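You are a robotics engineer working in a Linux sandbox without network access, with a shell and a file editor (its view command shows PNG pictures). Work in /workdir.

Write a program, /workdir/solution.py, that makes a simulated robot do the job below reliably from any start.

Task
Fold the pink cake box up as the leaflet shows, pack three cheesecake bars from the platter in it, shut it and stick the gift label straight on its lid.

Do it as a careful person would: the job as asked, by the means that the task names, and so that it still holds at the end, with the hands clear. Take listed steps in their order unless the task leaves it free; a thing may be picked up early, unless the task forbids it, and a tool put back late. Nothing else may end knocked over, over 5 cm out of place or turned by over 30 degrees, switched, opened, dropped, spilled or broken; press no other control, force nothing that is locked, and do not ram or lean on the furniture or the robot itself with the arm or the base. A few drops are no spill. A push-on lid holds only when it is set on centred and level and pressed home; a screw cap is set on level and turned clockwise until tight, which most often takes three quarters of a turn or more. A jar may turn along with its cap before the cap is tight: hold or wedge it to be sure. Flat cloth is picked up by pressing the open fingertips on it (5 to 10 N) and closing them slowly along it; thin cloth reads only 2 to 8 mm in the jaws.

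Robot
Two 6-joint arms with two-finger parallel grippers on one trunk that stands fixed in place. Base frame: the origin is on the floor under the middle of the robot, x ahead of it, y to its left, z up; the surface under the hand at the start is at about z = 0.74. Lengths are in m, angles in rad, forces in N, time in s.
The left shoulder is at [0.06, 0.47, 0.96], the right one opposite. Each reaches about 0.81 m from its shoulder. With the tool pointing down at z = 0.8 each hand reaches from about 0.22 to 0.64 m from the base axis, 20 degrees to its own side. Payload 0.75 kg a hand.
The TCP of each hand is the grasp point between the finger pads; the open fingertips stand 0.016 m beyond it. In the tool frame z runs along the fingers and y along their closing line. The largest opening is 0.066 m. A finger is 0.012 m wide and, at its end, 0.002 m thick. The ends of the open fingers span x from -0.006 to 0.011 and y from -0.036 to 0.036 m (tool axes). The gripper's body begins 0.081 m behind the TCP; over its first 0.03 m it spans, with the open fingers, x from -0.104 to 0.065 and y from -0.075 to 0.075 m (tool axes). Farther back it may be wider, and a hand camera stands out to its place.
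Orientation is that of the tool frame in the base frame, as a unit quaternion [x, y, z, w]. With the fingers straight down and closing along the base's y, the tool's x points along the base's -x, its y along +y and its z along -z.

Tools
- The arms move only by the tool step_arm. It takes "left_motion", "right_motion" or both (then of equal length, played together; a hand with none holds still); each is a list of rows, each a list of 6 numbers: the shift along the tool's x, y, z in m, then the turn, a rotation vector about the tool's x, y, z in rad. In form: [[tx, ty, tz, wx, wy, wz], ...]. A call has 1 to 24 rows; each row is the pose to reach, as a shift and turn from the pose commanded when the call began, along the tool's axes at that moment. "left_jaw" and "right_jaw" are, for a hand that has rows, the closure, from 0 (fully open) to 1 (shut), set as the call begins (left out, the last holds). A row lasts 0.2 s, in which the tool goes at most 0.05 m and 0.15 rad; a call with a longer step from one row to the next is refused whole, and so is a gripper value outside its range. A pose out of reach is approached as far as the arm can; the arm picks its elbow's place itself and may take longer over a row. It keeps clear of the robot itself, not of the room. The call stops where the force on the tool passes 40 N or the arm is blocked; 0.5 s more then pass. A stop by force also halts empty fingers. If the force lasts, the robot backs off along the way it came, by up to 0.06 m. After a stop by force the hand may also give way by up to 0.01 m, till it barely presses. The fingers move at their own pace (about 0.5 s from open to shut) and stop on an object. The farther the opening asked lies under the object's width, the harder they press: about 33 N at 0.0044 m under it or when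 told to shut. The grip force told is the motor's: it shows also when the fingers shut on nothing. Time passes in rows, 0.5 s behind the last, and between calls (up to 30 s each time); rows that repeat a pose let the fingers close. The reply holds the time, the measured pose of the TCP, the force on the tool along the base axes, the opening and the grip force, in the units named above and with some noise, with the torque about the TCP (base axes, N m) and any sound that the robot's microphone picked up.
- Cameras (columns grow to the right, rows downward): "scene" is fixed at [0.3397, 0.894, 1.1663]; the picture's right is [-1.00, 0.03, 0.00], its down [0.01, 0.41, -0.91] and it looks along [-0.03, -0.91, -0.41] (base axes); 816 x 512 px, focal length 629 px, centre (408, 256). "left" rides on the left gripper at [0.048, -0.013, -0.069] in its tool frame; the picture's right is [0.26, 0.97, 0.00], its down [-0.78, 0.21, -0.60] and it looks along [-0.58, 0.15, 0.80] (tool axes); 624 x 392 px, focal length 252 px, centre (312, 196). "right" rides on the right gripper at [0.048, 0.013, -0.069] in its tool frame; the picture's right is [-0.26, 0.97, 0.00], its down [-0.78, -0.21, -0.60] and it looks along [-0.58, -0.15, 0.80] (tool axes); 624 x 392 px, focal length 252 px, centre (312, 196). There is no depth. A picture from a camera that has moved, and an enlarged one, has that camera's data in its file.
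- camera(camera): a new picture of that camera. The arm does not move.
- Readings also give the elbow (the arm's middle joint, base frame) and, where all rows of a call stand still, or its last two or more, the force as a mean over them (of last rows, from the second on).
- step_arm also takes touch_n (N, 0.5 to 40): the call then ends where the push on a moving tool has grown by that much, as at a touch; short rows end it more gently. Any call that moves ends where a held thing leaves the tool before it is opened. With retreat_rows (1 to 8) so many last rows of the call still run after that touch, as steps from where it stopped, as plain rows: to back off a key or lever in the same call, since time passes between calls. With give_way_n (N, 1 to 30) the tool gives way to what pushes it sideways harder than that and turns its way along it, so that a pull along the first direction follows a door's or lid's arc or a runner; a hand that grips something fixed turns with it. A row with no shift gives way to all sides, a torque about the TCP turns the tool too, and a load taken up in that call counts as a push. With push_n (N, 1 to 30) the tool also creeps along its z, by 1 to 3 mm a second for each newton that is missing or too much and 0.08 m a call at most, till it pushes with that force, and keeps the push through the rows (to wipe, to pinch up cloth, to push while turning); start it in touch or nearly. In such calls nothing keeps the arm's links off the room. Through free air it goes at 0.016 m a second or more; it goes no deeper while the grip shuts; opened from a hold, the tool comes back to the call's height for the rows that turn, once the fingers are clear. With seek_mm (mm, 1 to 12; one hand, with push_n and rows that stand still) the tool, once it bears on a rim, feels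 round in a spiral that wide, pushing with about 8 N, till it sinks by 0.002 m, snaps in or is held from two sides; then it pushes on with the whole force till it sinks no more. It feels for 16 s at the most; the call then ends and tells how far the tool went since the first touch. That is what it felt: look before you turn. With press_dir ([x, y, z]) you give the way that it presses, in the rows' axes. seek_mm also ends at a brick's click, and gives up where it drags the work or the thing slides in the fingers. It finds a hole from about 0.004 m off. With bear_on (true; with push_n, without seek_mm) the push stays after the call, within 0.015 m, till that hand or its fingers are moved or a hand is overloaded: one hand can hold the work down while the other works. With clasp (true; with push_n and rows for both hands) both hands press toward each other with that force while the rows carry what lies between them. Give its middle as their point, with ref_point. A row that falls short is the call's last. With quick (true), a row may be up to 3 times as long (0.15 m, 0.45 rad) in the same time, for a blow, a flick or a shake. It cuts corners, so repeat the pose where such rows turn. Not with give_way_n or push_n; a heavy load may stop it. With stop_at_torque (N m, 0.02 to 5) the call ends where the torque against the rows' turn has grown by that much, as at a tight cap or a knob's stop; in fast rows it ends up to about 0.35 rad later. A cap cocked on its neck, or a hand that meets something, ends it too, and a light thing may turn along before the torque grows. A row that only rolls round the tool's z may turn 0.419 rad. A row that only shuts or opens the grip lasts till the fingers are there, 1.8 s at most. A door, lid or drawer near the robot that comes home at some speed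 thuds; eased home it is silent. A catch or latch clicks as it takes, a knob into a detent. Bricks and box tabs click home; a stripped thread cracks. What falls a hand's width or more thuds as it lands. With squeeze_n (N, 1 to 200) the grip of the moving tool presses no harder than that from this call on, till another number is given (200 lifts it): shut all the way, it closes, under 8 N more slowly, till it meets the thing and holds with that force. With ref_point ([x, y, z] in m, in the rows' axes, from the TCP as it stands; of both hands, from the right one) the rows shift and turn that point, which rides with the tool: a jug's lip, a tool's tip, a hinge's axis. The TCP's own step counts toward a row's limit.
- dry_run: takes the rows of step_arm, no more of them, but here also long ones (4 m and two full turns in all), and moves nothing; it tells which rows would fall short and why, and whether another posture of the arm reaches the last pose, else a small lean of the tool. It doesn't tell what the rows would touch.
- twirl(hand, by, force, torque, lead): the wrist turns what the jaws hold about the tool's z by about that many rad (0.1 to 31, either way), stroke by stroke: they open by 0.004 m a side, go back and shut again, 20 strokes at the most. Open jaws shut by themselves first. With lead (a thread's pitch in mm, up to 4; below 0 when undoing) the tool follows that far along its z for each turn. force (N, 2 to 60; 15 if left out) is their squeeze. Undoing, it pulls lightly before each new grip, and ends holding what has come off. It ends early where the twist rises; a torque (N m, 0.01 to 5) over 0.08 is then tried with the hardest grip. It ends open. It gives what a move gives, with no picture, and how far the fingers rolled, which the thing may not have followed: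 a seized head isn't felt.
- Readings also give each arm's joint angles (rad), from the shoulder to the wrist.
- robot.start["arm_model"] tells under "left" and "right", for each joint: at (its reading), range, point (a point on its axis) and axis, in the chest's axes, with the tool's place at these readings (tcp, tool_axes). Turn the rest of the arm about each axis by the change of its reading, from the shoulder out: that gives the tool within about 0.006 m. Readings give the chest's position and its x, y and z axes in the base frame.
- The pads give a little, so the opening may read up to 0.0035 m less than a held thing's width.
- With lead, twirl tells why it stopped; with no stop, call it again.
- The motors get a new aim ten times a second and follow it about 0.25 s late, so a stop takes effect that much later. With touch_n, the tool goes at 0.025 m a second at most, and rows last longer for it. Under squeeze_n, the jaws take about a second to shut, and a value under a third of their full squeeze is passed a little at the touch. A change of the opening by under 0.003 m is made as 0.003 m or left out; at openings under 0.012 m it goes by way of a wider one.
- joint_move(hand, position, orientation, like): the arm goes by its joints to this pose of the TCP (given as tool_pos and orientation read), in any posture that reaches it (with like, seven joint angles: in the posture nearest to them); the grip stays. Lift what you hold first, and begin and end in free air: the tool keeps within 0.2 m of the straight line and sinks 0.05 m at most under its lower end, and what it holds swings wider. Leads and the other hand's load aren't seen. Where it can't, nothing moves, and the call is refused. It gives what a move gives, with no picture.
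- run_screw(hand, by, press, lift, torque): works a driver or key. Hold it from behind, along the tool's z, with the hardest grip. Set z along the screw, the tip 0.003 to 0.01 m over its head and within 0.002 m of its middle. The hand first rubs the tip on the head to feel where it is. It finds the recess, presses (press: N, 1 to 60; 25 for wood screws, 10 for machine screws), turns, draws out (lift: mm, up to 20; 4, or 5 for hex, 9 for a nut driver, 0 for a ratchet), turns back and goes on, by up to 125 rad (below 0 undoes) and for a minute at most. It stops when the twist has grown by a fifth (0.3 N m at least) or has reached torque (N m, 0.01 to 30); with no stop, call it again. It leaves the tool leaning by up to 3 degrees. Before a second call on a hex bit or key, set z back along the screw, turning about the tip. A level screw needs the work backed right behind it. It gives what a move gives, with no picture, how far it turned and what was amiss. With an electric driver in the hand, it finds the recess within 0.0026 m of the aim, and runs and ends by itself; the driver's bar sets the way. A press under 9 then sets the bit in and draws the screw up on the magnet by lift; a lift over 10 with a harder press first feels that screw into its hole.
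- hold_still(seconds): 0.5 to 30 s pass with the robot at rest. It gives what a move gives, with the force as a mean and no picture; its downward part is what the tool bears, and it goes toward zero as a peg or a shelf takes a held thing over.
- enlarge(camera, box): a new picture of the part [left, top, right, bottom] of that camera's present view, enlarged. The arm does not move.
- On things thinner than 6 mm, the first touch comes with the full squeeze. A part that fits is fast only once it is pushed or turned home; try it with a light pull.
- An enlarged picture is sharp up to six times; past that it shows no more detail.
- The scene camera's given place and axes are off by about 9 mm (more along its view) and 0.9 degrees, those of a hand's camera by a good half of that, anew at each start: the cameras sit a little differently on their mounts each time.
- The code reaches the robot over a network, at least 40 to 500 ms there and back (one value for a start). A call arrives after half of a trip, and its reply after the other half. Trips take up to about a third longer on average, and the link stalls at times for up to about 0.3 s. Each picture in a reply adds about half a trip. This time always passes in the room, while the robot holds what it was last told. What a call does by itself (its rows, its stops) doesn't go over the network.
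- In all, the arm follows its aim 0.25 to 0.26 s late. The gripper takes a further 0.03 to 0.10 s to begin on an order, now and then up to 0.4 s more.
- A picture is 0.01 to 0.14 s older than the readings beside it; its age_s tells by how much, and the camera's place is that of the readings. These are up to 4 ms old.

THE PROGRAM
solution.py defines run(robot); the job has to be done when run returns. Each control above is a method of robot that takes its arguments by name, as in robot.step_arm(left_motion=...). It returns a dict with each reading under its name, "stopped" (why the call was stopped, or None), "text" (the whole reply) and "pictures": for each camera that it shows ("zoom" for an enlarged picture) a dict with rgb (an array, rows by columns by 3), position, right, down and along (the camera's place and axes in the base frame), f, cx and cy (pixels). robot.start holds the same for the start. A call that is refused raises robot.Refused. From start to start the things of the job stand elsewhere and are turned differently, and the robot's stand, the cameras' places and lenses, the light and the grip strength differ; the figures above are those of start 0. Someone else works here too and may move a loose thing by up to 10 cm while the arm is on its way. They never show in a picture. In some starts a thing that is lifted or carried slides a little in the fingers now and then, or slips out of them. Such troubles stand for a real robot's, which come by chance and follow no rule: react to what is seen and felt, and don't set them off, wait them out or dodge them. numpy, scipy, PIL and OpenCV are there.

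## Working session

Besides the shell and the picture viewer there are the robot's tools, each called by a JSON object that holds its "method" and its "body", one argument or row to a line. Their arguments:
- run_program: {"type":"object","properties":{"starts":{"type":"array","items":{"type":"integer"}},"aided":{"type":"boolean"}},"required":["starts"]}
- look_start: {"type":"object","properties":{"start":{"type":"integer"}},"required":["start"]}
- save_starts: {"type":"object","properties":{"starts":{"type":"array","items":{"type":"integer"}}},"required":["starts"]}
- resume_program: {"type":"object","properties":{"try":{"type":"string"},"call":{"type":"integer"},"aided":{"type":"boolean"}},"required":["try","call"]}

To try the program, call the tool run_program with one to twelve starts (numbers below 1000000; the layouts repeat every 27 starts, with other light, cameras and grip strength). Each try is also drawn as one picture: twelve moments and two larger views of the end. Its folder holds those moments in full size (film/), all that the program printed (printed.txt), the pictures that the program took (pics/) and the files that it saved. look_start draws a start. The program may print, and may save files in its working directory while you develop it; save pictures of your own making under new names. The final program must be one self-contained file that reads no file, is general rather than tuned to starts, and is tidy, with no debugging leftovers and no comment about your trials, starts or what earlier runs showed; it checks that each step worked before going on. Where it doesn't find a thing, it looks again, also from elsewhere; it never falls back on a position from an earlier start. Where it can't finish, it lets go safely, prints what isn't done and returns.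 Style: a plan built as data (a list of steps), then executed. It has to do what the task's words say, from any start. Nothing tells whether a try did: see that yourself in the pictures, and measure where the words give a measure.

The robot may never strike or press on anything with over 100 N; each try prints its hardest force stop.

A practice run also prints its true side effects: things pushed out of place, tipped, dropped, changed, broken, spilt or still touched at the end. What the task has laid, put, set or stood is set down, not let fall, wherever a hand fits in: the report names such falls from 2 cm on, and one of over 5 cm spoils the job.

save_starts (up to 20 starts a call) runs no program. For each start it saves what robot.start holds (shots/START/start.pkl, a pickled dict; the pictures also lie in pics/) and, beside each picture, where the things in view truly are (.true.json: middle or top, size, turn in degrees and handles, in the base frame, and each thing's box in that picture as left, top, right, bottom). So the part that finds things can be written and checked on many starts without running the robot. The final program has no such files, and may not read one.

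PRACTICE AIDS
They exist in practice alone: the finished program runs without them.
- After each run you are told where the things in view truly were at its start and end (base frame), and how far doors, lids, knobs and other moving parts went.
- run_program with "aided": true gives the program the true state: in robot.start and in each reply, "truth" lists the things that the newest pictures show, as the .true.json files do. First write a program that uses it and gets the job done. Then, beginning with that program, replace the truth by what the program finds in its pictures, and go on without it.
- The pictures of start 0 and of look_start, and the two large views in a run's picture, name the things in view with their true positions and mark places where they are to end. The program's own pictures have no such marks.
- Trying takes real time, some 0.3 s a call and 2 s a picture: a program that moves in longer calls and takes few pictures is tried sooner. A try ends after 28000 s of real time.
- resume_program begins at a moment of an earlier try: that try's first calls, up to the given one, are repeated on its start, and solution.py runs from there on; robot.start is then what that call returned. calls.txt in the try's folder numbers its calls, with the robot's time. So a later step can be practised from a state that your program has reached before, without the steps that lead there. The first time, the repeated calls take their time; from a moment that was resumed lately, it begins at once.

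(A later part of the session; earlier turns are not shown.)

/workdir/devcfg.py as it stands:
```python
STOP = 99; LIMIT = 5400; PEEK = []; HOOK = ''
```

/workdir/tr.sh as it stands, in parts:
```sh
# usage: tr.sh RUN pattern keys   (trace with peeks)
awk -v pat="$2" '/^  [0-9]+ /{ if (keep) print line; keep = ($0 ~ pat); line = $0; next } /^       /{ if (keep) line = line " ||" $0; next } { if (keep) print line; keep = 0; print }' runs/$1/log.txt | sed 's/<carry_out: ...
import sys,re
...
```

```bash
cd /workdir && cat src/c_model.py src/b_arm.py
```

```text
TABLE = 0.74  # height of the table top
CARD = 2.8    # thickness of the card; the box is measured in mm, x to its right and y toward its lid


def both_sides(points):
    return points + [(-x, y) for x, y in points[::-1]]


def blank():
    """Each panel's parent, a point on its crease, the way that it lies from there, and its outline."""
    panels = {
        'base': (None, (0, 0), (0, 1), both_sides([(93.2, -56.5), (93.2, 56.5)])),
        'front': ('base', (0, -56.5), (0, -1), both_sides([(4, -109), (9, -113), (11, -119.5), (90, -119.5), (90, -56.5)])),
        'back': ('base', (0, 56.5), (0, 1), both_sides([(90, 56.5), (90, 119.5)])),
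        'lid': ('back', (0, 119.5), (0, 1), both_sides([(81.8, 119.5), (81.8, 229.1)])),
        'tuck': ('lid', (0, 229.1), (0, 1), both_sides([(77.5, 229.1), (77.5, 266), (75.5, 275), (69, 283), (59, 285.5)])),
    }
    ear = [(90, 59.5), (138, 59.5), (141.5, 63), (141.5, 103), (116, 116), (90, 118)]
    wing = [(81.8, 123), (92, 124), (104, 130.5), (113, 138), (121, 147), (135.5, 169), (135.5, 204), (81.8, 223.5)]
    for side, s in (('left', -1), ('right', 1)):
        for name, parent, crease, outline in (
                ('front ear', 'front', 90, [(x, -y) for x, y in ear]),
                ('back ear', 'back', 90, ear),
                ('wing', 'lid', 81.8, wing),
                ('outer', 'base', 93.2, [(93.2, -57.5), (156.3, -57.5), (156.3, 57.5), (93.2, 57.5)]),
                ('top', f'{side} outer', 156.3, [(156.3, -54), (163.2, -54), (163.2, 54), (156.3, 54)]),
                ('inner', f'{side} top', 163.2, [(163.2, -54), (224, -51), (224, 51), (163.2, 54)])):
            panels[f'{side} {name}'] = (parent, (s * crease, 0), (s, 0), [(s * x, y) for x, y in outline])
    return panels


def outline_points(outline, spacing):
    """Points round an outline with their directions; the corners get none."""
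    points, ways = [], []
    for a, b in zip(np.array(outline, float), np.roll(outline, -1, axis=0)):
        count = max(1, round(norm(b - a) / spacing))
        points += [a + (b - a) * i / count for i in range(count)]
        ways += [(b - a) / max(norm(b - a), 1e-9) * (i > 0) for i in range(count)]
    return np.c_[points, np.full(len(points), CARD / 2)] * MM, np.c_[ways, np.zeros(len(ways))]


PANELS = blank()
CREASES = list(PANELS)[1:]
OUTLINES = {name: outline_points(panel[3], 6) for name, panel in PANELS.items()}
OWNER = np.repeat(np.arange(len(PANELS)), [len(points) for points, _ in OUTLINES.values()])


def carries(crease, name):
    return name is not None and (name == crease or carries(crease, PANELS[name][0]))


def chart():
    """The number of the panel at each millimetre of the blank, or -1; the middle of the base is at (300, 300)."""
    numbers = np.full((600, 600), -1, np.int32)
    for number, panel in enumerate(PANELS.values()):
        cv2.fillPoly(numbers, [np.round(panel[3]).astype(np.int32) + 300], number)
    return numbers


def cut_edges():
    """Which of the outlines' points lie on a cut edge and not on a crease."""
    points, ways = (np.vstack(part) for part in zip(*OUTLINES.values()))
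    x, y, _ = np.round([points / MM + 300 + s * np.cross(ways, UP) for s in (-2, 2)]).astype(int).T
    parents = np.array([-1] + [list(PANELS).index(PANELS[name][0]) for name in CREASES] + [-2])
    a, b = np.sort(CHART[y, x]).T
    return (a < 0) | (a != b) & (parents[b] != a)


CHART = chart()
CUT = cut_edges()
CARRIES = np.array([[carries(crease, name) for crease in CREASES] for name in PANELS])


class Box:
    """Where the box stands and how far each crease is folded, in degrees."""

    def __init__(self, x, y, yaw, angles={}):
        self.place = np.array([x, y, yaw], float)
        self.angles = {name: angles.get(name, 0.0) for name in CREASES}
        self.frame = pose([x, y, TABLE], turn(UP * np.radians(yaw)))

    def changed(self, step):
        """The box with a step added to its place and angles."""
        turns = np.r_[step[3:], np.zeros(len(CREASES))]
        return Box(*self.place + step[:3], {name: self.angles[name] + t for name, t in zip(CREASES, turns)})

    def folded(self, angles):
        return Box(*self.place, {**self.angles, **angles})

    def frames(self):
        """What takes each panel from the flat blank to its place."""
        frames = {None: self.frame}
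        for name, (parent, point, way, _) in PANELS.items():
            frames[name] = frames[parent] @ about(np.array([*point, CARD / 2]) * MM, (way[1], -way[0], 0),
                                                  self.angles.get(name, 0))
        return frames

    def edges(self):
        """Points on the edges of all panels, with the directions of the edges and the panels' normals."""
        frames = self.frames()
        parts = [(apply(frames[name], points), ways @ frames[name][:3, :3].T, np.tile(frames[name][:3, 2], (len(ways), 1)))
                 for name, (points, ways) in OUTLINES.items()]
        return [np.vstack(part) for part in zip(*parts)]

    def hidden(self, points, eye):
        """Which of the points lie behind a panel, as seen from an eye."""
        frames, behind = self.frames(), np.zeros(len(points), bool)
        for number, name in enumerate(PANELS):
            a, b = (apply(inv(frames[name]), p) / MM - (0, 0, CARD / 2) for p in (eye, points))
            through = (a[2] * b[:, 2] < 0) & (np.abs(b[:, 2]) > CARD)
            x, y, _ = np.clip(a + (b[through] - a) * a[2] / (a[2] - b[through, 2:]) + 300, 0, 599).astype(int).T
            behind[through] |= CHART[y, x] == number
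        return behind

    def twists(self):
        """How the box moves with a metre in x and y, a degree of yaw and a degree of each crease."""
        frames = self.frames()
        lines = [twist(self.frame[:3, 3], UP)]
        for name in CREASES:
            _, point, way, _ = PANELS[name]
            T = frames[name]
            lines.append(twist(apply(T, np.array([*point, CARD / 2]) * MM), T[:3, :3] @ (way[1], -way[0], 0)))
        return np.vstack([np.eye(6)[3:5], lines])


def twist(point, axis):
    """A turn of one degree about a line, as rotation vector and velocity at the origin."""
    return np.radians(np.r_[axis, np.cross(point, axis)])


TIP = np.array([0.004, 0.0, 0.016])                  # middle of the fingertips, tool frame
STIFFNESS = np.array([80, 250, 220, 70, 103, 12.0])  # of the joints, N m / rad
DEAD_BAND = np.radians([0.3, 0.62, 0.4, 0.12, 0.1, 0.3])
SAG = np.radians([0, 1.8, 1.5, 0, 0, 0])             # per metre of lever


class Trouble(Exception):
    """A step did not go as it should."""


class Arm:
    """One arm. `offset` corrects its joint readings and `lift` its height; `push` is a force that it is to exert."""

    def __init__(self, name, start):
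        self.name = name
        chest = pose(start['chest position'], np.array(start['chest axes']).T)
        self.chain = Chain(start['arm_model'][name], chest)
        self.offset, self.bias, self.heading = np.zeros(6), np.zeros(6), np.zeros(6)
        self.read(start)
        self.lift, self.command, self.anchored = 0, self.raw, False
        self.rest()

    def read(self, reply):
        get = lambda key: np.array(reply[f'{self.name}_{key}'])
        self.raw = pose(get('tool_pos'), Rotation.from_quat(get('orientation')).as_matrix())
        self.q = get('joint angles')[JOINTS]
        J, lever = self.levers(self.q)
        torques = J.T @ np.r_[get('ft_force'), get('ft_torque')]
        trust = 1 / (STIFFNESS * DEAD_BAND + 0.1)
        self.force = np.linalg.lstsq(lever.T * trust[:, None], torques * trust, rcond=None)[0]
        self.width = float(get('gripper_width'))

    def levers(self, q):
        """Jacobians of the tool and of the fingertips."""
        T, J = self.chain.forward(q)
        return J, J[:3] + np.cross(J[3:].T, T[:3, :3] @ TIP).T

    def rest(self):
        """Take the place where the arm stands as its goal."""
        self.goal, self.q_goal = self.pose, self.q
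        self.push = self.pushed = np.zeros(3)

    @property
    def pose(self):
        return pose(UP * self.lift) @ self.chain.fk(self.q + self.offset) @ inv(self.chain.fk(self.q)) @ self.raw

    @property
    def tip(self):
        return apply(self.pose, TIP)

    def within_reach(self, path):
        """As much of a path as the joints allow with some play left."""
        q = self.q_goal + self.offset
        for count, T in enumerate(path):
            q, miss = self.chain.ik(T, q)
            if count and (miss > MM or np.abs(self.chain.range.T - q + self.offset).min() < 0.04):
                return path[:count]
        return path

    def lead(self, path):
        """Commands that lead the soft joints along a path of true poses."""
        q, heading, commands = self.q_goal, self.heading, []
        for T, push in zip(path, np.linspace(self.pushed, self.push, len(path) + 1)[1:]):
            true, miss = self.chain.ik(pose(-UP * self.lift) @ T, q + self.offset)
            if miss > 0.004:
                raise Trouble(f'the {self.name} arm cannot reach {T[:3, 3].round(3)}')
            heading = np.clip(heading + (true - self.offset - q) / np.radians(0.15), -1, 1)
            q = true - self.offset
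            J, lever = self.levers(q)
            ahead = heading * DEAD_BAND + SAG * J[2] + lever.T @ push / STIFFNESS
            commands.append(self.chain.fk(q + ahead + self.bias))
        return commands, q, heading


def subdivide(paths, step, angle):
    """Cut paths of equal length into common short rows; their first poses are left out."""
    rows = {arm: [] for arm in paths}
    for legs in zip(*(zip(path, path[1:]) for path in paths.values())):
        size = max(max(norm(B[:3, 3] - A[:3, 3]) / step, norm(turn_of(A[:3, :3].T @ B[:3, :3])) / angle)
                   for A, B in legs)
        count = max(1, int(np.ceil(size - 1e-6)))
        for arm, (A, B) in zip(paths, legs):
            rows[arm] += [blend(A, B, (i + 1) / count) for i in range(count)]
    return rows


class Robot:
    """Both arms, moved in true poses."""

    def __init__(self, api):
        self.api = api
        self.left, self.right = Arm('left', api.start), Arm('right', api.start)
        self.arms = (self.left, self.right)
        self.heard = ''

    def note(self, reply):
        for arm in self.arms:
            arm.read(reply)
        self.heard += ' '.join(line for line in reply['text'].split('\n') if line.startswith('heard'))
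        return reply

    def aim(self, arm, T, q):
        """Go to a pose by the joints, which also makes it the robot's commanded pose."""
        self.note(self.api.joint_move(hand=arm.name, position=T[:3, 3].tolist(), like=np.insert(q, 2, 0).tolist(),
                                      orientation=Rotation.from_matrix(T[:3, :3]).as_quat().tolist()))
        arm.command, arm.anchored = T, True

    def anchor(self, arm):
        """Make the commanded pose known, by one that leaves the arm where it stands."""
        try:
            self.aim(arm, pose(UP * 5 * MM) @ arm.raw, arm.q)
        except self.api.Refused:
            arm.command, arm.anchored = arm.raw, False

    def wait(self, seconds):
        self.note(self.api.hold_still(seconds=seconds))

    def play(self, rows, jaws, options):
        """Send one call of rows; tell how many of them were played and what stopped them."""
        call = dict(options)
        for arm in rows:
            steps = [inv(arm.command) @ T for T in rows[arm]]
            call[arm.name + '_motion'] = [np.r_[T[:3, 3], turn_of(T[:3, :3])].tolist() for T in steps]
            if arm in jaws:
                call[arm.name + '_jaw'] = float(np.clip(1 - jaws[arm] / 66, 0, 1))
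        reply = self.note(self.api.step_arm(**call))
        stop = reply['stopped'] or ('out of reach' if 'out of reach' in reply['text'] else None)
        for arm in rows:
            arm.command = rows[arm][-1]
            if stop:
                self.anchor(arm)
        for arm in self.arms:
            if reply['stopped'] and arm not in rows:  # a stop also takes back the command of the idle arm
                former = arm.command
                self.anchor(arm)
                self.play(subdivide({arm: [arm.command, former]}, 0.048, 0.145), {}, {})
        return stop

    def move(self, paths, jaws={}, step=0.03, learn=False, **options):
        """Play paths of equal length together, in rows of at most `step` metres."""
        paths = subdivide({arm: [arm.goal, *path] for arm, path in paths.items()}, step, 0.13)
        plans = {arm: arm.lead(path) for arm, path in paths.items()}
        rest, slips = {arm: plans[arm][0] for arm in paths}, 0
        while any(rest.values()):
            rows = subdivide({arm: [arm.command, *rest[arm]] for arm in paths}, 0.048, 0.145)
            stop = self.play({arm: rows[arm][:24] for arm in rows}, jaws, options)
            done = 24
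            if stop and 'left the tool' in stop and slips < 4:
                done, slips = int(re.search(r'row (\d+)', stop).group(1)) - 1, slips + 1
            elif stop:
                for arm in rows:
                    arm.rest()
                raise Trouble(f'a move fell short: {stop}')
            rest = {arm: rows[arm][done:] for arm in rows}
        for arm, (_, q, heading) in plans.items():
            arm.goal, arm.q_goal, arm.heading, arm.pushed = paths[arm][-1], q, heading, arm.push
            if learn:
                arm.bias += 0.7 * np.clip(q - arm.q, -0.02, 0.02)

    def go(self, arm, *path, jaw=None, push=None, **options):
        """Move one arm; `jaw` is the opening in mm, `push` the force to build up on the way."""
        if push is not None:
            arm.push = push * np.ones(3)
        self.move({arm: list(path)}, {} if jaw is None else {arm: jaw}, **options)

    def settle(self, arm, *path, **options):
        """Move through free air and take up what the arm falls short by."""
        self.go(arm, *path, learn=True, **options)
        for _ in range(2):
            if norm(arm.tip - apply(arm.goal, TIP)) > 1.5 * MM:
                self.go(arm, arm.goal, learn=True)

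    def insist(self, arm, *path, along, most=8, within=1.0, **options):
        """Move against a spring, and push as hard as it takes to get there in one direction."""
        self.go(arm, *path, **options)
        for _ in range(3):
            short = (apply(arm.goal, TIP) - arm.tip) @ along
            if abs(short) < within * MM:
                break
            give = ((along @ arm.levers(arm.q)[1]) ** 2 / STIFFNESS).sum()
            force = arm.push @ along
            self.go(arm, arm.goal, push=arm.push + along * (np.clip(force + 0.8 * short / give, -most, most) - force))

    def swing(self, arm, goal, flipped=False, jaw=None):
        """Go straight to a pose, with any large turn of the wrist made at the higher end, as its ranges allow."""
        q, miss = arm.chain.posture(goal, flipped)
        if miss > 0.004:
            raise Trouble(f'the {arm.name} arm cannot reach {goal[:3, 3].round(3)}')
        if not arm.anchored:
            self.anchor(arm)
        here, start, end = arm.q_goal + arm.offset, arm.goal[:3, 3], goal[:3, 3]
        high = start if start[2] > end[2] else end
        if here[4] * q[4] < 0:
            self.go(arm, arm.goal, *map(arm.chain.fk, arm.chain.stages(start, here, high, here)), step=0.04)
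            for stage in arm.chain.stages(high, here, high, q):
                self.aim(arm, arm.chain.fk(stage - arm.offset), stage - arm.offset)
                arm.rest()
            legs = [(high, q, end, q)]
        elif np.abs(q - here)[3:].max() > 0.9:
            legs = [(start, here, high, here), (high, here, high, q), (high, q, end, q)]
        else:
            legs = [(start, here, end, q)]
        path = [arm.chain.fk(stage) for leg in legs for stage in arm.chain.stages(*leg)]
        self.go(arm, *path[:-1], goal, jaw=jaw, step=0.04)
```

```bash
cd /workdir && awk '$1>=633 && $1<=740' runs/094_start28/log.txt | grep -v 'came' | sed 's/<carry_out:[0-9]*//; s/ step / /' | cut -c1-150 | grep -v 'park\|withdraw'; grep -n "def crease_side" -A 32 solution.py | cut -c1-60 | sed -n '12,33p'
```

```text
  633 hover:1058<hold:1065 R[245.8 -45.1 231.5] F[ 2 -1 -1] w0.0 stops so far: 3, the hardest at 44 N
  634 hover:1058<hold:1065 R[ 52.5 -21.8 113.3] F[ 2 -1  0] w0.0 stops so far: 3, the hardest at 44 N
  637 hover:1060<hold:1065 R[ 51.4 -19.7  18.5] F[0 1 1] w0.0 stops so far: 3, the hardest at 44 N
  638 hover:1060<hold:1065 R[ 50.5 -21.   15. ] F[-1  0  1] w0.0 stops so far: 3, the hardest at 44 N
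  639 hold:1066<hold_floor:1317 R[ 52.3 -23.4   3.1] F[ 2 -1  4] w0.0 stops so far: 3, the hardest at 44 N
  640 hold:1067<hold_floor:1317 R[ 51.9 -23.4   2.5] F[ 1  0 27] w0.0 stops so far: 3, the hardest at 44 N
  641 crease_side:1331 L[-210.8   -5.8   90.4] F[-1 -1  0] w40.0 stops so far: 3, the hardest at 44 N
  642 crease_side:1332 L[-210.3   -4.4   10.2] F[0 0 3] w39.9 stops so far: 3, the hardest at 44 N
  643 crease_side:1332 L[-210.5   -4.8    8. ] F[0 1 5] w40.0 stops so far: 3, the hardest at 44 N
  644 crease_side:1332 L[-210.6   -4.7    8.1] F[-1  3  6] w39.8 stops so far: 3, the hardest at 44 N
  645 crease_side:1333 L[-150.8   -9.9   40.4] F[-2 -1  0] w40.0 stops so far: 3, the hardest at 44 N
  646 crease_side:1334 L[-166.   -10.9   38.9] F[ 1  1 -2] w0.0 stops so far: 3, the hardest at 44 N
  647 crease_side:1335 L[-93.5 -11.5 109.4] F[-2 -2 -1] w0.0 stops so far: 3, the hardest at 44 N
  648 hold crease_side:1336 R[ 52.8 -23.4   2.7] F[ 3 -1 30] w0.0 stops so far: 3, the hardest at 44 N
  649 crease_side:1337 L[-143.1   -8.2   95.7] F[ 2  2 -1] w0.0 stops so far: 3, the hardest at 44 N
  650 crease_side:1338 L[-142.9   -8.8   95.9] F[ 1  1 -1] w56.0 stops so far: 3, the hardest at 44 N
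  651 crease_side:1342 L[-135.1   -9.6   47.3] F[0 0 1] w56.0 stops so far: 3, the hardest at 44 N
  652 crease_side:1342 L[-134.4  -10.4   45.4] F[1 1 0] w56.0 stops so far: 3, the hardest at 44 N
  653 crease_side:1342 L[-134.7  -10.5   45.1] F[ 0 -1 -1] w56.0 stops so far: 3, the hardest at 44 N
  654 crease_side:1343 L[-118.6   -5.6   59.2] F[ 0 -2 -1] w20.0 stops so far: 3, the hardest at 44 N
  655 pinch:1132<crease_side:1344 L[-118.2   -4.7   59.4] F[-1 -1 -1] w0.0 stops so far: 3, the hardest at 44 N
  670 hover:1058<hold:1065 R[242.6 -45.  230.5] F[ 2 -1 -1] w0.0 stops so far: 3, the hardest at 44 N
  671 hover:1058<hold:1065 R[ 49.6 -25.5 108.3] F[ 3 -2  0] w0.0 stops so far: 3, the hardest at 44 N
  674 hover:1060<hold:1065 R[ 48.3 -24.6  14.9] F[0 0 1] w0.0 stops so far: 3, the hardest at 44 N
  675 hover:1060<hold:1065 R[ 49.2 -24.9  12.8] F[ 1 -1  1] w0.0 stops so far: 3, the hardest at 44 N
  676 hover:1060<hold:1065 R[ 48.6 -23.6  12.1] F[0 0 0] w0.0 stops so far: 3, the hardest at 44 N
  677 hold:1066<hold_floor:1317 R[ 48.3 -23.1   5.8] F[-1  0  1] w0.0 stops so far: 3, the hardest at 44 N
  678 hold:1067<hold_floor:1317 R[ 49.3 -22.9   3. ] F[-3  0 23] w0.0 stops so far: 3, the hardest at 44 N
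  679 crease_side:1331 L[-211.4   -6.7   92.4] F[-2 -1 -1] w40.0 stops so far: 3, the hardest at 44 N
  680 crease_side:1332 L[-210.9   -5.4   10.9] F[-1  1  2] w39.9 stops so far: 3, the hardest at 44 N
  681 crease_side:1332 L[-211.2   -7.2    8.1] F[-1  1  2] w40.0 stops so far: 3, the hardest at 44 N
  682 crease_side:1333 L[-186.9   -0.4   34.8] F[2 1 0] w40.0 stops so far: 4, the hardest at 44 N stopped in row 12 (right hand): the force on the to
  683 join crease_side:1333 stops so far: 4, the hardest at 44 N
  684 join crease_side:1333 stops so far: 4, the hardest at 44 N
  685 crease_side:1333 R[ 54.5 -22.6   2.7] F[ 3  0 29] w0.0 stops so far: 4, the hardest at 44 N
  700 hover:1058<hold:1065 R[237.9 -38.6 232.9] F[ 1 -2 -2] w0.0 stops so far: 4, the hardest at 44 N
  701 hover:1058<hold:1065 R[ 50.4 -19.  112.5] F[ 1 -1  1] w0.0 stops so far: 4, the hardest at 44 N
  704 hover:1060<hold:1065 R[ 50.7 -19.7  15.6] F[1 0 1] w0.0 stops so far: 4, the hardest at 44 N
  705 hover:1060<hold:1065 R[ 49.4 -19.2  14.3] F[0 0 1] w0.0 stops so far: 4, the hardest at 44 N
  706 hover:1060<hold:1065 R[ 49.9 -21.3  13.4] F[-1  0  0] w0.0 stops so far: 4, the hardest at 44 N
  707 hold:1066<hold_floor:1317 R[ 50.3 -21.8   8.5] F[-1  0  1] w0.0 stops so far: 4, the hardest at 44 N
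  708 hold:1067<hold_floor:1317 R[ 52.9 -24.2   2.8] F[-1  3 21] w0.0 stops so far: 4, the hardest at 44 N
  709 hold:1069<hold_floor:1317 R[ 52.9 -24.1   2.7] F[-1  1 23] w0.0 stops so far: 4, the hardest at 44 N
  710 crease_side:1331 L[-210.1  -10.2   91.1] F[-1 -1  0] w40.0 stops so far: 4, the hardest at 44 N
  711 crease_side:1332 L[-209.7   -8.7    8.8] F[-1  0  3] w39.9 stops so far: 4, the hardest at 44 N
  712 crease_side:1333 L[-150.7   -7.6   40.2] F[-2 -1  0] w40.0 stops so far: 4, the hardest at 44 N
  713 crease_side:1334 L[-166.4   -8.3   39.1] F[2 1 0] w0.0 stops so far: 4, the hardest at 44 N
  714 crease_side:1335 L[-92.9  -7.7 109.4] F[-2 -2  0] w0.0 stops so far: 4, the hardest at 44 N
  715 hold crease_side:1336 R[ 55.5 -24.    2.9] F[ 1  1 29] w0.0 stops so far: 4, the hardest at 44 N
  716 crease_side:1337 L[-143.8   -5.1   94.9] F[ 1  2 -1] w0.0 stops so far: 4, the hardest at 44 N
  717 crease_side:1338 L[-144.3   -5.7   94.5] F[ 2  2 -1] w56.2 stops so far: 4, the hardest at 44 N
  718 crease_side:1342 L[-135.9   -6.9   46.1] F[0 0 0] w56.2 stops so far: 4, the hardest at 44 N
  719 crease_side:1342 L[-135.4   -9.    44.2] F[ 1  1 -1] w56.2 stops so far: 4, the hardest at 44 N
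  720 crease_side:1342 L[-136.1  -10.6   43.6] F[1 1 0] w56.2 stops so far: 4, the hardest at 44 N
  721 crease_side:1343 L[-118.4   -9.5   56.6] F[-1  0 -1] w20.2 stops so far: 4, the hardest at 44 N
  722 crease_side:1343 L[-117.5   -8.9   58.5] F[ 0  0 -2] w20.2 stops so far: 4, the hardest at 44 N
  723 crease_side:1343 L[-116.7   -8.1   58.9] F[ 1  1 -1] w20.2 stops so far: 4, the hardest at 44 N
  724 crease_side:1343 L[-116.5   -7.9   59.4] F[ 0  0 -3] w20.2 stops so far: 4, the hardest at 44 N
  725 pinch:1132<crease_side:1344 L[-115.1   -6.5   61.7] F[1 0 0] w0.0 stops so far: 4, the hardest at 44 N
  740 hover:1058<hold:1065 L[-260.4  -69.7  238.1] F[1 2 0] w0.0 stops so far: 4, the hardest at 44 N
1330-        if self.box.angles[f'{SIDE[s]} outer'] < 25:
1331-            bot.swing(arm, finger(230, 90, 40), jaw=40)
1332-            bot.settle(arm, finger(230, 8, 40))
1333-            bot.go(arm, *[finger(x, z, 40) for x, z in 
1334-            bot.go(arm, *[finger(166, 42, 0)] * 5, jaw=
1335-            bot.go(arm, *[wall(angle, 0, 70, 40) for an
1336-            bot.wait(3)
1337-            bot.go(arm, wall(70, 10, 70, 40), wall(55, 
1338-            bot.go(arm, arm.goal, arm.goal, jaw=56)
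1339-        else:  # pinched too low the top stayed straigh
1340-            self.beyond[s] += 3 if self.box.angles[f'{S
1341-            bot.swing(arm, wall(48, 15, 70, 90), jaw=56
1342-        bot.settle(arm, wall(48, 15))
1343-        bot.insist(arm, wall(56, 15), wall(68, 15), jaw
1344-        self.pinch(arm)
1345-        bot.go(arm, wall(60, 0), wall(55, -10), wall(45
1346-        bot.wait(4)
1347-        bot.go(arm, wall(36, -22), wall(44, -15))
1348-        bot.go(arm, arm.goal, arm.goal, jaw=30)
1349-        bot.go(arm, wall(44, -15, beyond=80))
1350-        self.park(s)
1351-        self.let_go(other, 110)
```

```bash
cd /workdir && awk '$1>=1062 && $1<=1131' runs/094_start92/log.txt | grep -v 'came' | sed 's/<carry_out:[0-9]*//; s/ step / /' | cut -c1-170 | grep -v 'park'; echo; awk '/next 23/{p=1} /next 24/{p=0} p' runs/094_start90/log.txt | grep 'shut' | sed 's/<carry_out:[0-9]*//; s/ step / /' | cut -c1-130
```

```text
  1062 hover:1058<hold:1065 L[-254.8  -30.4  239.5] F[ 0  2 -1] w0.0
  1063 hover:1058<hold:1065 L[-88.  -36.5 111.8] F[-2 -1  1] w0.0
  1066 hover:1060<hold:1065 L[-87.  -36.3  79.9] F[1 0 0] w0.0
  1067 hover:1060<hold:1065 L[-87.9 -36.8  77.4] F[0 0 2] w0.0
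  1068 hover:1060<hold:1065 L[-89.9 -34.4  76.4] F[-2 -1  1] w0.0
  1069 hold:1066<shut:1527 L[-88.6 -32.8  68.7] F[-2 -1  1] w0.0
  1070 hold:1067<shut:1527 L[-88.  -32.4  67.5] F[-2 -4 20] w0.0
  1071 shut:1528 R[ 39.   53.  234.2] F[ 3 -3 -2] w51.9
  1072 shut:1529 R[ 37.8  55.8 214.9] F[0 0 1] w51.9
  1073 shut:1529 R[ 36.8  55.4 208.9] F[ 1 -2  1] w51.9
  1074 shut:1529 R[ 36.7  54.3 207.9] F[ 2 -2 -1] w51.9
  1075 shut:1531 R[ 32.7  50.5 159. ] F[ 0 -2  5] w52.1
  1076 shut:1533 R[ 30.4  29.5 150.2] F[-2  2  3] w42.2
  1077 shut:1533 R[ 30.3  20.2 145.8] F[0 0 0] w33.9 stopped in row 3 (right hand): the held thing left the tool; the commanded pose is now the measured one
  1078 join shut:1533
  1079 join shut:1533
  1080 shut:1533 L[-88.8 -33.4  65.9] F[-5 -3 18] w0.0
  1081 shut:1533 R[ 31.4  19.5 145.1] F[-1  1  4] w33.7
  1082 shut:1533 R[ 31.4  15.8 140.1] F[-1  3  6] w29.5
  1083 shut:1535 R[ 31.2  12.3 137.4] F[-1  5  8] w29.7
  1084 shut:1535 R[ 30.9  11.5 133.7] F[-1  6 12] w29.9
  1085 shut:1535 R[ 32.3  10.  125.2] F[ 3  9 14] w31.9
  1086 shut:1535 R[36.8  1.  99.7] F[0 7 7] w31.5
  1087 shut:1535 R[ 36.6  10.2 100.4] F[ 0 10  9] w32.8
  1088 shut:1538 R[34.7  6.4 98.3] F[-3  1 -5] w45.3
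  1089 shut:1538 R[ 37.5   4.3 100.3] F[1 1 3] w51.7
  1090 shut:1538 R[ 38.8   1.6 104.2] F[2 2 1] w61.2
  1091 shut:1539 R[35.2 -0.7 90.4] F[ 4 10 20] w62.5
  1092 shut:1540 R[34.8 -0.9 90.3] F[ 1 13 25] w62.5
  1093 let_go:1080<shut:1541 R[34.9 -0.9 90.5] F[ 2 12 15] w62.5
  1094 let_go:1081<shut:1541 R[ 41.8 -30.9 111.9] F[ 2  3 -5] w61.2
  1096 let_go:1080<shut:1543 L[-91.8 -32.7  58.9] F[ 0  0 -1] w0.0
  1097 let_go:1081<shut:1543 L[-84.5 -27.6 153.7] F[ 0 -1 -2] w0.0
  1103 hover:1058<hold:1065 L[-261.9  -95.8  243. ] F[0 2 0] w0.0
  1104 hover:1058<hold:1065 L[-89.8 -28.4 114.8] F[-1 -2  0] w0.0
  1107 hover:1060<hold:1065 L[-88.8 -25.7  82.8] F[0 0 1] w0.0
  1108 hover:1060<hold:1065 L[-88.7 -27.9  80.4] F[0 0 1] w0.0
  1109 hover:1060<hold:1065 L[-86.3 -30.8  79.2] F[0 1 1] w0.0
  1110 hold:1066<drag:1115 L[-85.5 -32.3  71.4] F[0 1 1] w0.0
  1111 hold:1067<drag:1115 L[-86.5 -34.   68.4] F[-2  0 10] w0.0
  1112 hover:1058<hold:1065 R[130.8  37.2 179.9] F[2 0 0] w0.0
  1113 hover:1058<hold:1065 R[ 82.9 -29.4 116.4] F[2 1 1] w0.0
  1114 hover:1060<hold:1065 R[ 91.8 -33.1  81.5] F[-1  0  0] w0.0 right hand out of reach, approached as far as the arm can: row 2 (row 2: the arm would meet the robot's 
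  1115 join hover:1060<hold:1065
  1116 join withdraw:972
  1117 withdraw:976 R[ 93.6 -31.1  78.7] F[2 0 1] w0.0
  1118 withdraw:977 R[121.4 -35.8 143.8] F[-2  1 -1] w0.0
  1119 withdraw:978 R[122.  -35.7 143.6] F[-3  0 -1] w0.0
  1120 join withdraw:972
  1121 withdraw:976 L[-86.7 -34.5  68.4] F[0 1 3] w0.0
  1122 withdraw:977 L[-118.3  -37.9  129. ] F[ 1  2 -1] w0.0
  1123 withdraw:978 L[-118.4  -38.7  129.5] F[ 0  2 -1] w0.0
  1131 hover:1058<hold:1065 L[-259.4  -99.4  240.2] F[0 1 0] w0.0

== call 1008 t=1897 next 23:shut the lid | F=90 B=90 T=58 LFE=90 LBE=90 LW=84 LO=90 LT=87 LI=93 RFE=90 RBE=90 RW=85 RO=90 RT=86 RI
  1016 hold:1066<shut:1527 L[-86.7 -32.2  71.5] F[-1 -1  1] w0.0
  1017 hold:1067<shut:1527 L[-86.9 -32.6  69.1] F[ 0  0 16] w0.0
  1018 shut:1528 R[ 33.8  55.4 231.8] F[ 3 -3  0] w52.2
  1019 shut:1529 R[ 33.3  57.1 208.9] F[0 0 1] w52.2
  1020 shut:1529 R[ 34.4  55.9 208.1] F[ 1 -2 -1] w52.2
  1021 shut:1529 R[ 35.3  54.6 208.1] F[1 1 1] w52.2
  1022 shut:1531 R[ 35.4  53.2 163. ] F[ 0 -2  5] w52.2
  1023 shut:1533 R[ 33.2  31.9 154.9] F[-2  2  3] w42.3
  1024 shut:1533 R[ 32.7  20.5 149. ] F[-2  1  2] w35.0
  1025 shut:1533 R[ 33.4  14.9 142.1] F[0 2 3] w30.4
  1026 shut:1535 R[ 33.5   7.4 132. ] F[-1  2  5] w29.0
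  1027 shut:1535 R[ 33.2  -3.6 121.8] F[1 1 6] w29.0
  1028 shut:1535 R[ 32.2 -12.7 108.9] F[1 0 5] w29.0
  1029 shut:1535 R[ 31.  -20.2  92. ] F[ 2 -2  7] w29.0
  1030 shut:1535 R[ 30.9 -23.8  80.3] F[ 1 -2  5] w29.0
  1031 shut:1538 R[ 31.6 -25.   86.2] F[-1  1  2] w37.8
  1032 shut:1538 R[ 32.6 -30.3  86.3] F[-1  1  2] w52.2
  1033 shut:1538 R[ 33.2 -34.2  90.9] F[1 0 2] w60.2
  1034 shut:1539 R[ 33.4 -38.6  71.3] F[-1  0  4] w59.8
  1035 shut:1540 R[ 35.  -39.5  64.5] F[-4  2  5] w60.2
  1036 let_go:1080<shut:1541 R[ 35.6 -39.8  65. ] F[0 1 0] w60.2
  1037 let_go:1081<shut:1541 R[ 34.5 -37.7 120.5] F[0 0 0] w60.2
  1038 park:967<shut:1542 R[264.4 -40.  237.8] F[-1  2  0] w66.1
  1039 let_go:1080<shut:1543 L[-89.2 -32.7  67.3] F[-1  0  5] w0.0
  1040 let_go:1081<shut:1543 L[-87.7 -31.2 152.8] F[ 0 -1 -1] w0.0
```

```bash
cd /workdir && grep -h -B1 '^LIFT left' runs/094_start28/log.txt | grep -v '^--' | cut -c1-110 | paste - - | head -12; for d in runs/094_* runs/091_* runs/089_*; do echo -n "$d L: "; grep '^LIFT left' $d/log.txt | awk '{printf "%s ", $3}' | cut -c1-50; echo -n "      R: "; grep '^LIFT right' $d/log.txt | awk '{printf "%s ", $3}' | cut -c1-50; done 2>&1 | paste - - | cut -c1-160
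```

```text
  42 step hold:1067<drag:1115 L[-118.    89.     8.6] F[ 0 -1 10] w0.0	LIFT left 0.0
  73 step hold:1069<drag:1115 L[-167.8  -30.5    8.3] F[-3 -4 13] w0.0	LIFT left 0.0
  96 step hold:1069<drag:1115 L[-164.6  -30.5    8.3] F[ 0 -4 11] w0.0	LIFT left 0.0
  172 step hold:1069<drag:1115 L[-166.2  -30.6    8.4] F[-2 -4 17] w0.0 stops so far: 1, the hardest at 40 N	LIFT left 0.0
  340 step hold:1069<drag:1115 L[-144.5  -24.7    8.1] F[ 0 -2 12] w0.0 stops so far: 3, the hardest at 44 N	LIFT left 0.0
  411 step hold:1069<drag:1115 L[-142.4  -24.8    8.2] F[-2 -2  9] w0.0 stops so far: 3, the hardest at 44 N	LIFT left 0.0
  439 step hold:1069<drag:1115 L[-144.8  -24.4    8.4] F[-2  0 11] w0.0 stops so far: 3, the hardest at 44 N	LIFT left 0.0
  465 step hold:1069<fold_back_ear:1272 L[-145.5  -24.9    8.4] F[-5 -7 26] w0.0 stops so far: 3, the hardest 	LIFT left 0.0
  530 step hold:1069<drag:1115 L[-144.6  -24.     8.4] F[-1  0  7] w0.0 stops so far: 3, the hardest at 44 N	LIFT left 0.0
  584 step hold:1069<drag:1115 L[-144.6  -23.9    8.3] F[-2 -1 12] w0.0 stops so far: 3, the hardest at 44 N	LIFT left 0.0
  611 step hold:1069<fold_front_ear:1302 L[-143.8  -25.3    8.3] F[-3 -5 28] w0.0 stops so far: 3, the hardest	LIFT left 0.0
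  748 step hold:1069<drag:1115 L[-144.5  -25.3    8.5] F[-3 -1 11] w0.0 stops so far: 4, the hardest at 44 N	LIFT left 0.0
runs/094_start27 L: 1.4 1.8 1.4 -0.5 1.3 1.7 1.4 1.8 1.8 1.8 	      R: 0.4 0.6 0.4 0.6 0.5 0.5 0.3 -1.2 0.4 0.7 0.7 0.5 0
runs/094_start28 L: 0.0 0.0 0.0 0.0 0.0 0.0 0.0 0.0 0.0 0.0 0.0 0.0 	      R: 1.0 1.0 1.1 1.1 -0.8 1.5 1.0 0.8 -0.4 1.0 1.3 0.9 
runs/094_start30 L: 0.6 0.8 0.1 0.1 0.0 -0.0 0.2 -0.5 -0.3 	      R: 1.4 1.3 1.6 1.4 1.6 0.1 1.8 1.4 1.5 1.4 
runs/094_start56 L: 1.4 1.5 1.2 1.0 1.2 1.0 0.9 1.3 	      R: -0.2 -0.5 -0.3 -0.4 -2.0 -0.2 -0.1 -0.4 -0.3 -0.4 
runs/094_start61 L: 0.8 0.9 0.9 1.5 1.1 1.4 1.6 1.6 1.5 	      R: 1.4 1.7 1.6 1.2 1.4 1.0 0.0 1.4 1.2 1.1 
runs/094_start64 L: 1.9 1.8 1.6 1.2 1.2 1.3 1.5 1.1 1.0 1.0 	      R: -1.3 -1.4 -1.2 -1.1 -1.0 -1.2 -2.8 -1.2 -1.2 -1.3 
runs/094_start87 L: 1.5 1.2 1.4 1.5 1.4 1.4 1.4 1.4 	      R: 0.0 0.1 0.4 0.4 -1.3 0.1 0.5 0.3 0.3 
runs/094_start89 L: 1.6 1.1 0.9 1.5 1.2 1.3 1.7 1.8 	      R: -0.3 0.2 0.6 0.3 -1.3 0.4 0.6 0.5 0.5 
runs/094_start90 L: -1.7 -1.4 -0.9 -0.9 -0.8 -0.7 -1.1 -1.0 -0.8 	      R: 3.0 1.7 1.9 1.9 2.3 2.1 0.7 2.2 2.3 2.4 
runs/094_start92 L: 1.3 1.2 1.2 1.5 1.6 1.4 1.6 1.5 1.4 1.5 1.6 	      R: 1.2 1.8 1.5 1.7 2.3 2.0 0.6 1.6 2.2 1.9 2.7 2.6 
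runs/094_start93 L: -0.0 0.1 0.1 0.3 0.4 0.0 0.5 0.2 	      R: 1.5 1.6 1.6 1.8 1.8 0.5 1.8 2.0 1.8 2.0 1.8 2.0 1.
runs/094_start94 L: 0.4 0.7 1.2 0.6 -1.5 0.6 0.6 0.7 0.8 0.6 0.3 0.6 	      R: 1.0 1.0 0.5 0.7 0.7 0.5 0.5 0.6 -0.6 0.8 0.6 0.4 0
runs/091_start27 L: 1.5 1.9 1.7 -0.5 1.5 1.4 1.6 1.4 1.6 2.0 1.6 	      R: 0.4 0.3 0.2 0.4 0.4 0.4 0.3 0.4 -1.3 0.4 0.3 0.4 0
runs/091_start28 L: 3.4 3.5 3.1 2.7 2.9 2.7 	      R: 1.3 1.1 1.1 1.6 1.3 -0.1 1.2 1.4 1.4 1.5 1.3 1.6 
runs/091_start30 L: 0.7 1.0 0.1 0.1 0.2 0.2 0.2 -0.6 	      R: 0.0 1.5 1.2 1.6 1.4 -0.1 1.6 1.3 1.2 1.3 1.2 1.4 1
runs/091_start31 L: -1.0 -1.4 -1.4 -1.1 -1.1 -0.9 -0.9 -0.7 -0.9 -1.4 	      R: 2.4 2.1 1.8 1.6 1.4 1.4 2.0 1.6 -0.0 1.5 1.9 1.8 
runs/091_start56 L: 1.3 1.3 1.2 0.8 1.1 1.2 1.1 1.0 	      R: -0.2 -0.5 -0.2 -0.4 -0.3 -0.2 -2.3 -0.6 -0.2 -0.4 
runs/091_start59 L: 0.6 1.4 1.1 1.1 1.0 0.9 1.0 0.2 0.1 	      R: 0.6 1.1 1.5 1.4 1.1 -0.4 1.1 1.3 1.2 1.3 
runs/091_start60 L: 0.6 0.6 0.6 0.6 0.7 0.5 0.5 	      R: 0.2 -0.2 0.4 0.4 -1.4 0.4 0.1 0.1 
runs/091_start61 L: 0.8 1.0 1.5 1.5 1.3 1.7 1.4 1.4 1.4 1.4 	      R: 1.6 1.4 1.6 1.3 0.0 1.4 1.4 1.2 
runs/091_start62 L: 1.7 1.0 1.6 1.2 1.7 1.9 2.0 2.3 	      R: -0.4 -0.4 0.0 0.3 -0.0 -1.7 -0.1 0.0 -0.0 
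runs/091_start63 L: -1.1 -0.9 -1.0 -0.4 -0.6 -0.6 -0.6 -0.3 -0.3 -0.3 	      R: 2.6 1.5 1.8 1.7 1.8 2.3 1.8 0.4 2.2 2.2 2.1 
runs/091_start64 L: 1.5 1.4 1.4 0.8 1.1 1.0 1.1 1.1 0.9 0.8 0.9 	      R: -1.2 -1.6 -1.4 -1.3 -1.1 -1.4 -2.8 -1.2 -1.3 -1.6 
runs/091_start65 L: 1.3 1.0 1.1 1.6 1.2 1.6 1.6 1.4 1.4 1.5 	      R: 1.2 1.6 1.5 1.5 2.0 1.7 0.6 1.8 1.6 2.3 2.5 
runs/089_start27 L: 1.5 1.9 1.4 1.2 1.3 1.7 1.5 1.5 1.9 	      R: 0.5 0.3 0.5 0.4 0.5 0.5 0.7 -1.4 0.3 0.5 0.7 0.6 0
runs/089_start28 L: 2.6 2.4 2.6 2.2 2.2 2.4 	      R: 1.1 1.2 
runs/089_start29 L: 2.5 2.3 2.0 1.7 1.8 1.9 1.7 1.7 1.7 1.8 1.7 	      R: 0.2 -0.3 -0.1 0.1 -0.2 -2.0 0.0 -0.4 -0.3 
runs/089_start30 L: 0.8 0.5 0.2 0.2 0.1 0.1 -0.0 	      R: 0.0 1.6 1.3 1.8 1.4 -0.0 1.6 1.4 1.3 1.3 1.4 1.4 1
runs/089_start31 L: -1.3 -1.5 -1.3 -1.3 -1.2 -1.1 -1.1 -1.0 -1.3 -1.5 	      R: 2.7 2.2 1.8 1.6 1.6 1.7 0.2 1.5 1.7 1.9 2.0 
runs/089_start33 L: 1.1 1.1 1.1 1.0 1.1 1.0 0.8 	      R: -0.9 -0.9 -0.4 -0.6 -2.4 -0.4 -0.6 -0.6 
runs/089_start35 L: 1.1 0.9 0.7 1.1 1.2 	      R: -1.1 -1.0 -0.2 -0.6 -2.2 -0.5 -0.7 -0.5 -0.6 -0.5 
runs/089_start36 L: -1.3 -1.2 -0.4 -0.6 -0.4 -0.2 -0.4 -0.4 	      R: 4.0 2.7 2.9 3.0 2.7 1.3 3.0 3.4 3.3 
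runs/089_start37 L: 2.2 2.3 2.0 1.4 1.5 1.4 1.5 1.5 1.4 1.6 	      R: -1.7 -2.3 -1.9 -1.8 -1.7 -2.0 -3.6 -1.9 -2.2 -2.5 
runs/089_start38 L: 1.7 1.7 1.8 2.1 1.9 1.9 2.0 2.1 2.1 2.1 	      R: 0.7 1.2 1.1 1.4 1.8 1.5 0.0 1.7 1.3 2.1 2.1 
runs/089_start39 L: -0.3 -0.2 -0.3 -0.1 0.1 -0.1 -0.1 0.0 -0.2 -0.6 -0	      R: 1.4 1.5 1.8 1.5 1.9 1.5 0.4 1.6 2.0 1.5 1.3 1.4 
runs/089_start40 L: 0.3 0.6 1.1 0.6 0.3 0.6 0.7 0.5 0.4 0.3 0.3 0.4 	      R: 1.0 1.0 0.9 1.2 0.9 0.9 0.7 -0.8 1.0 0.9 0.6 0.8 0
```

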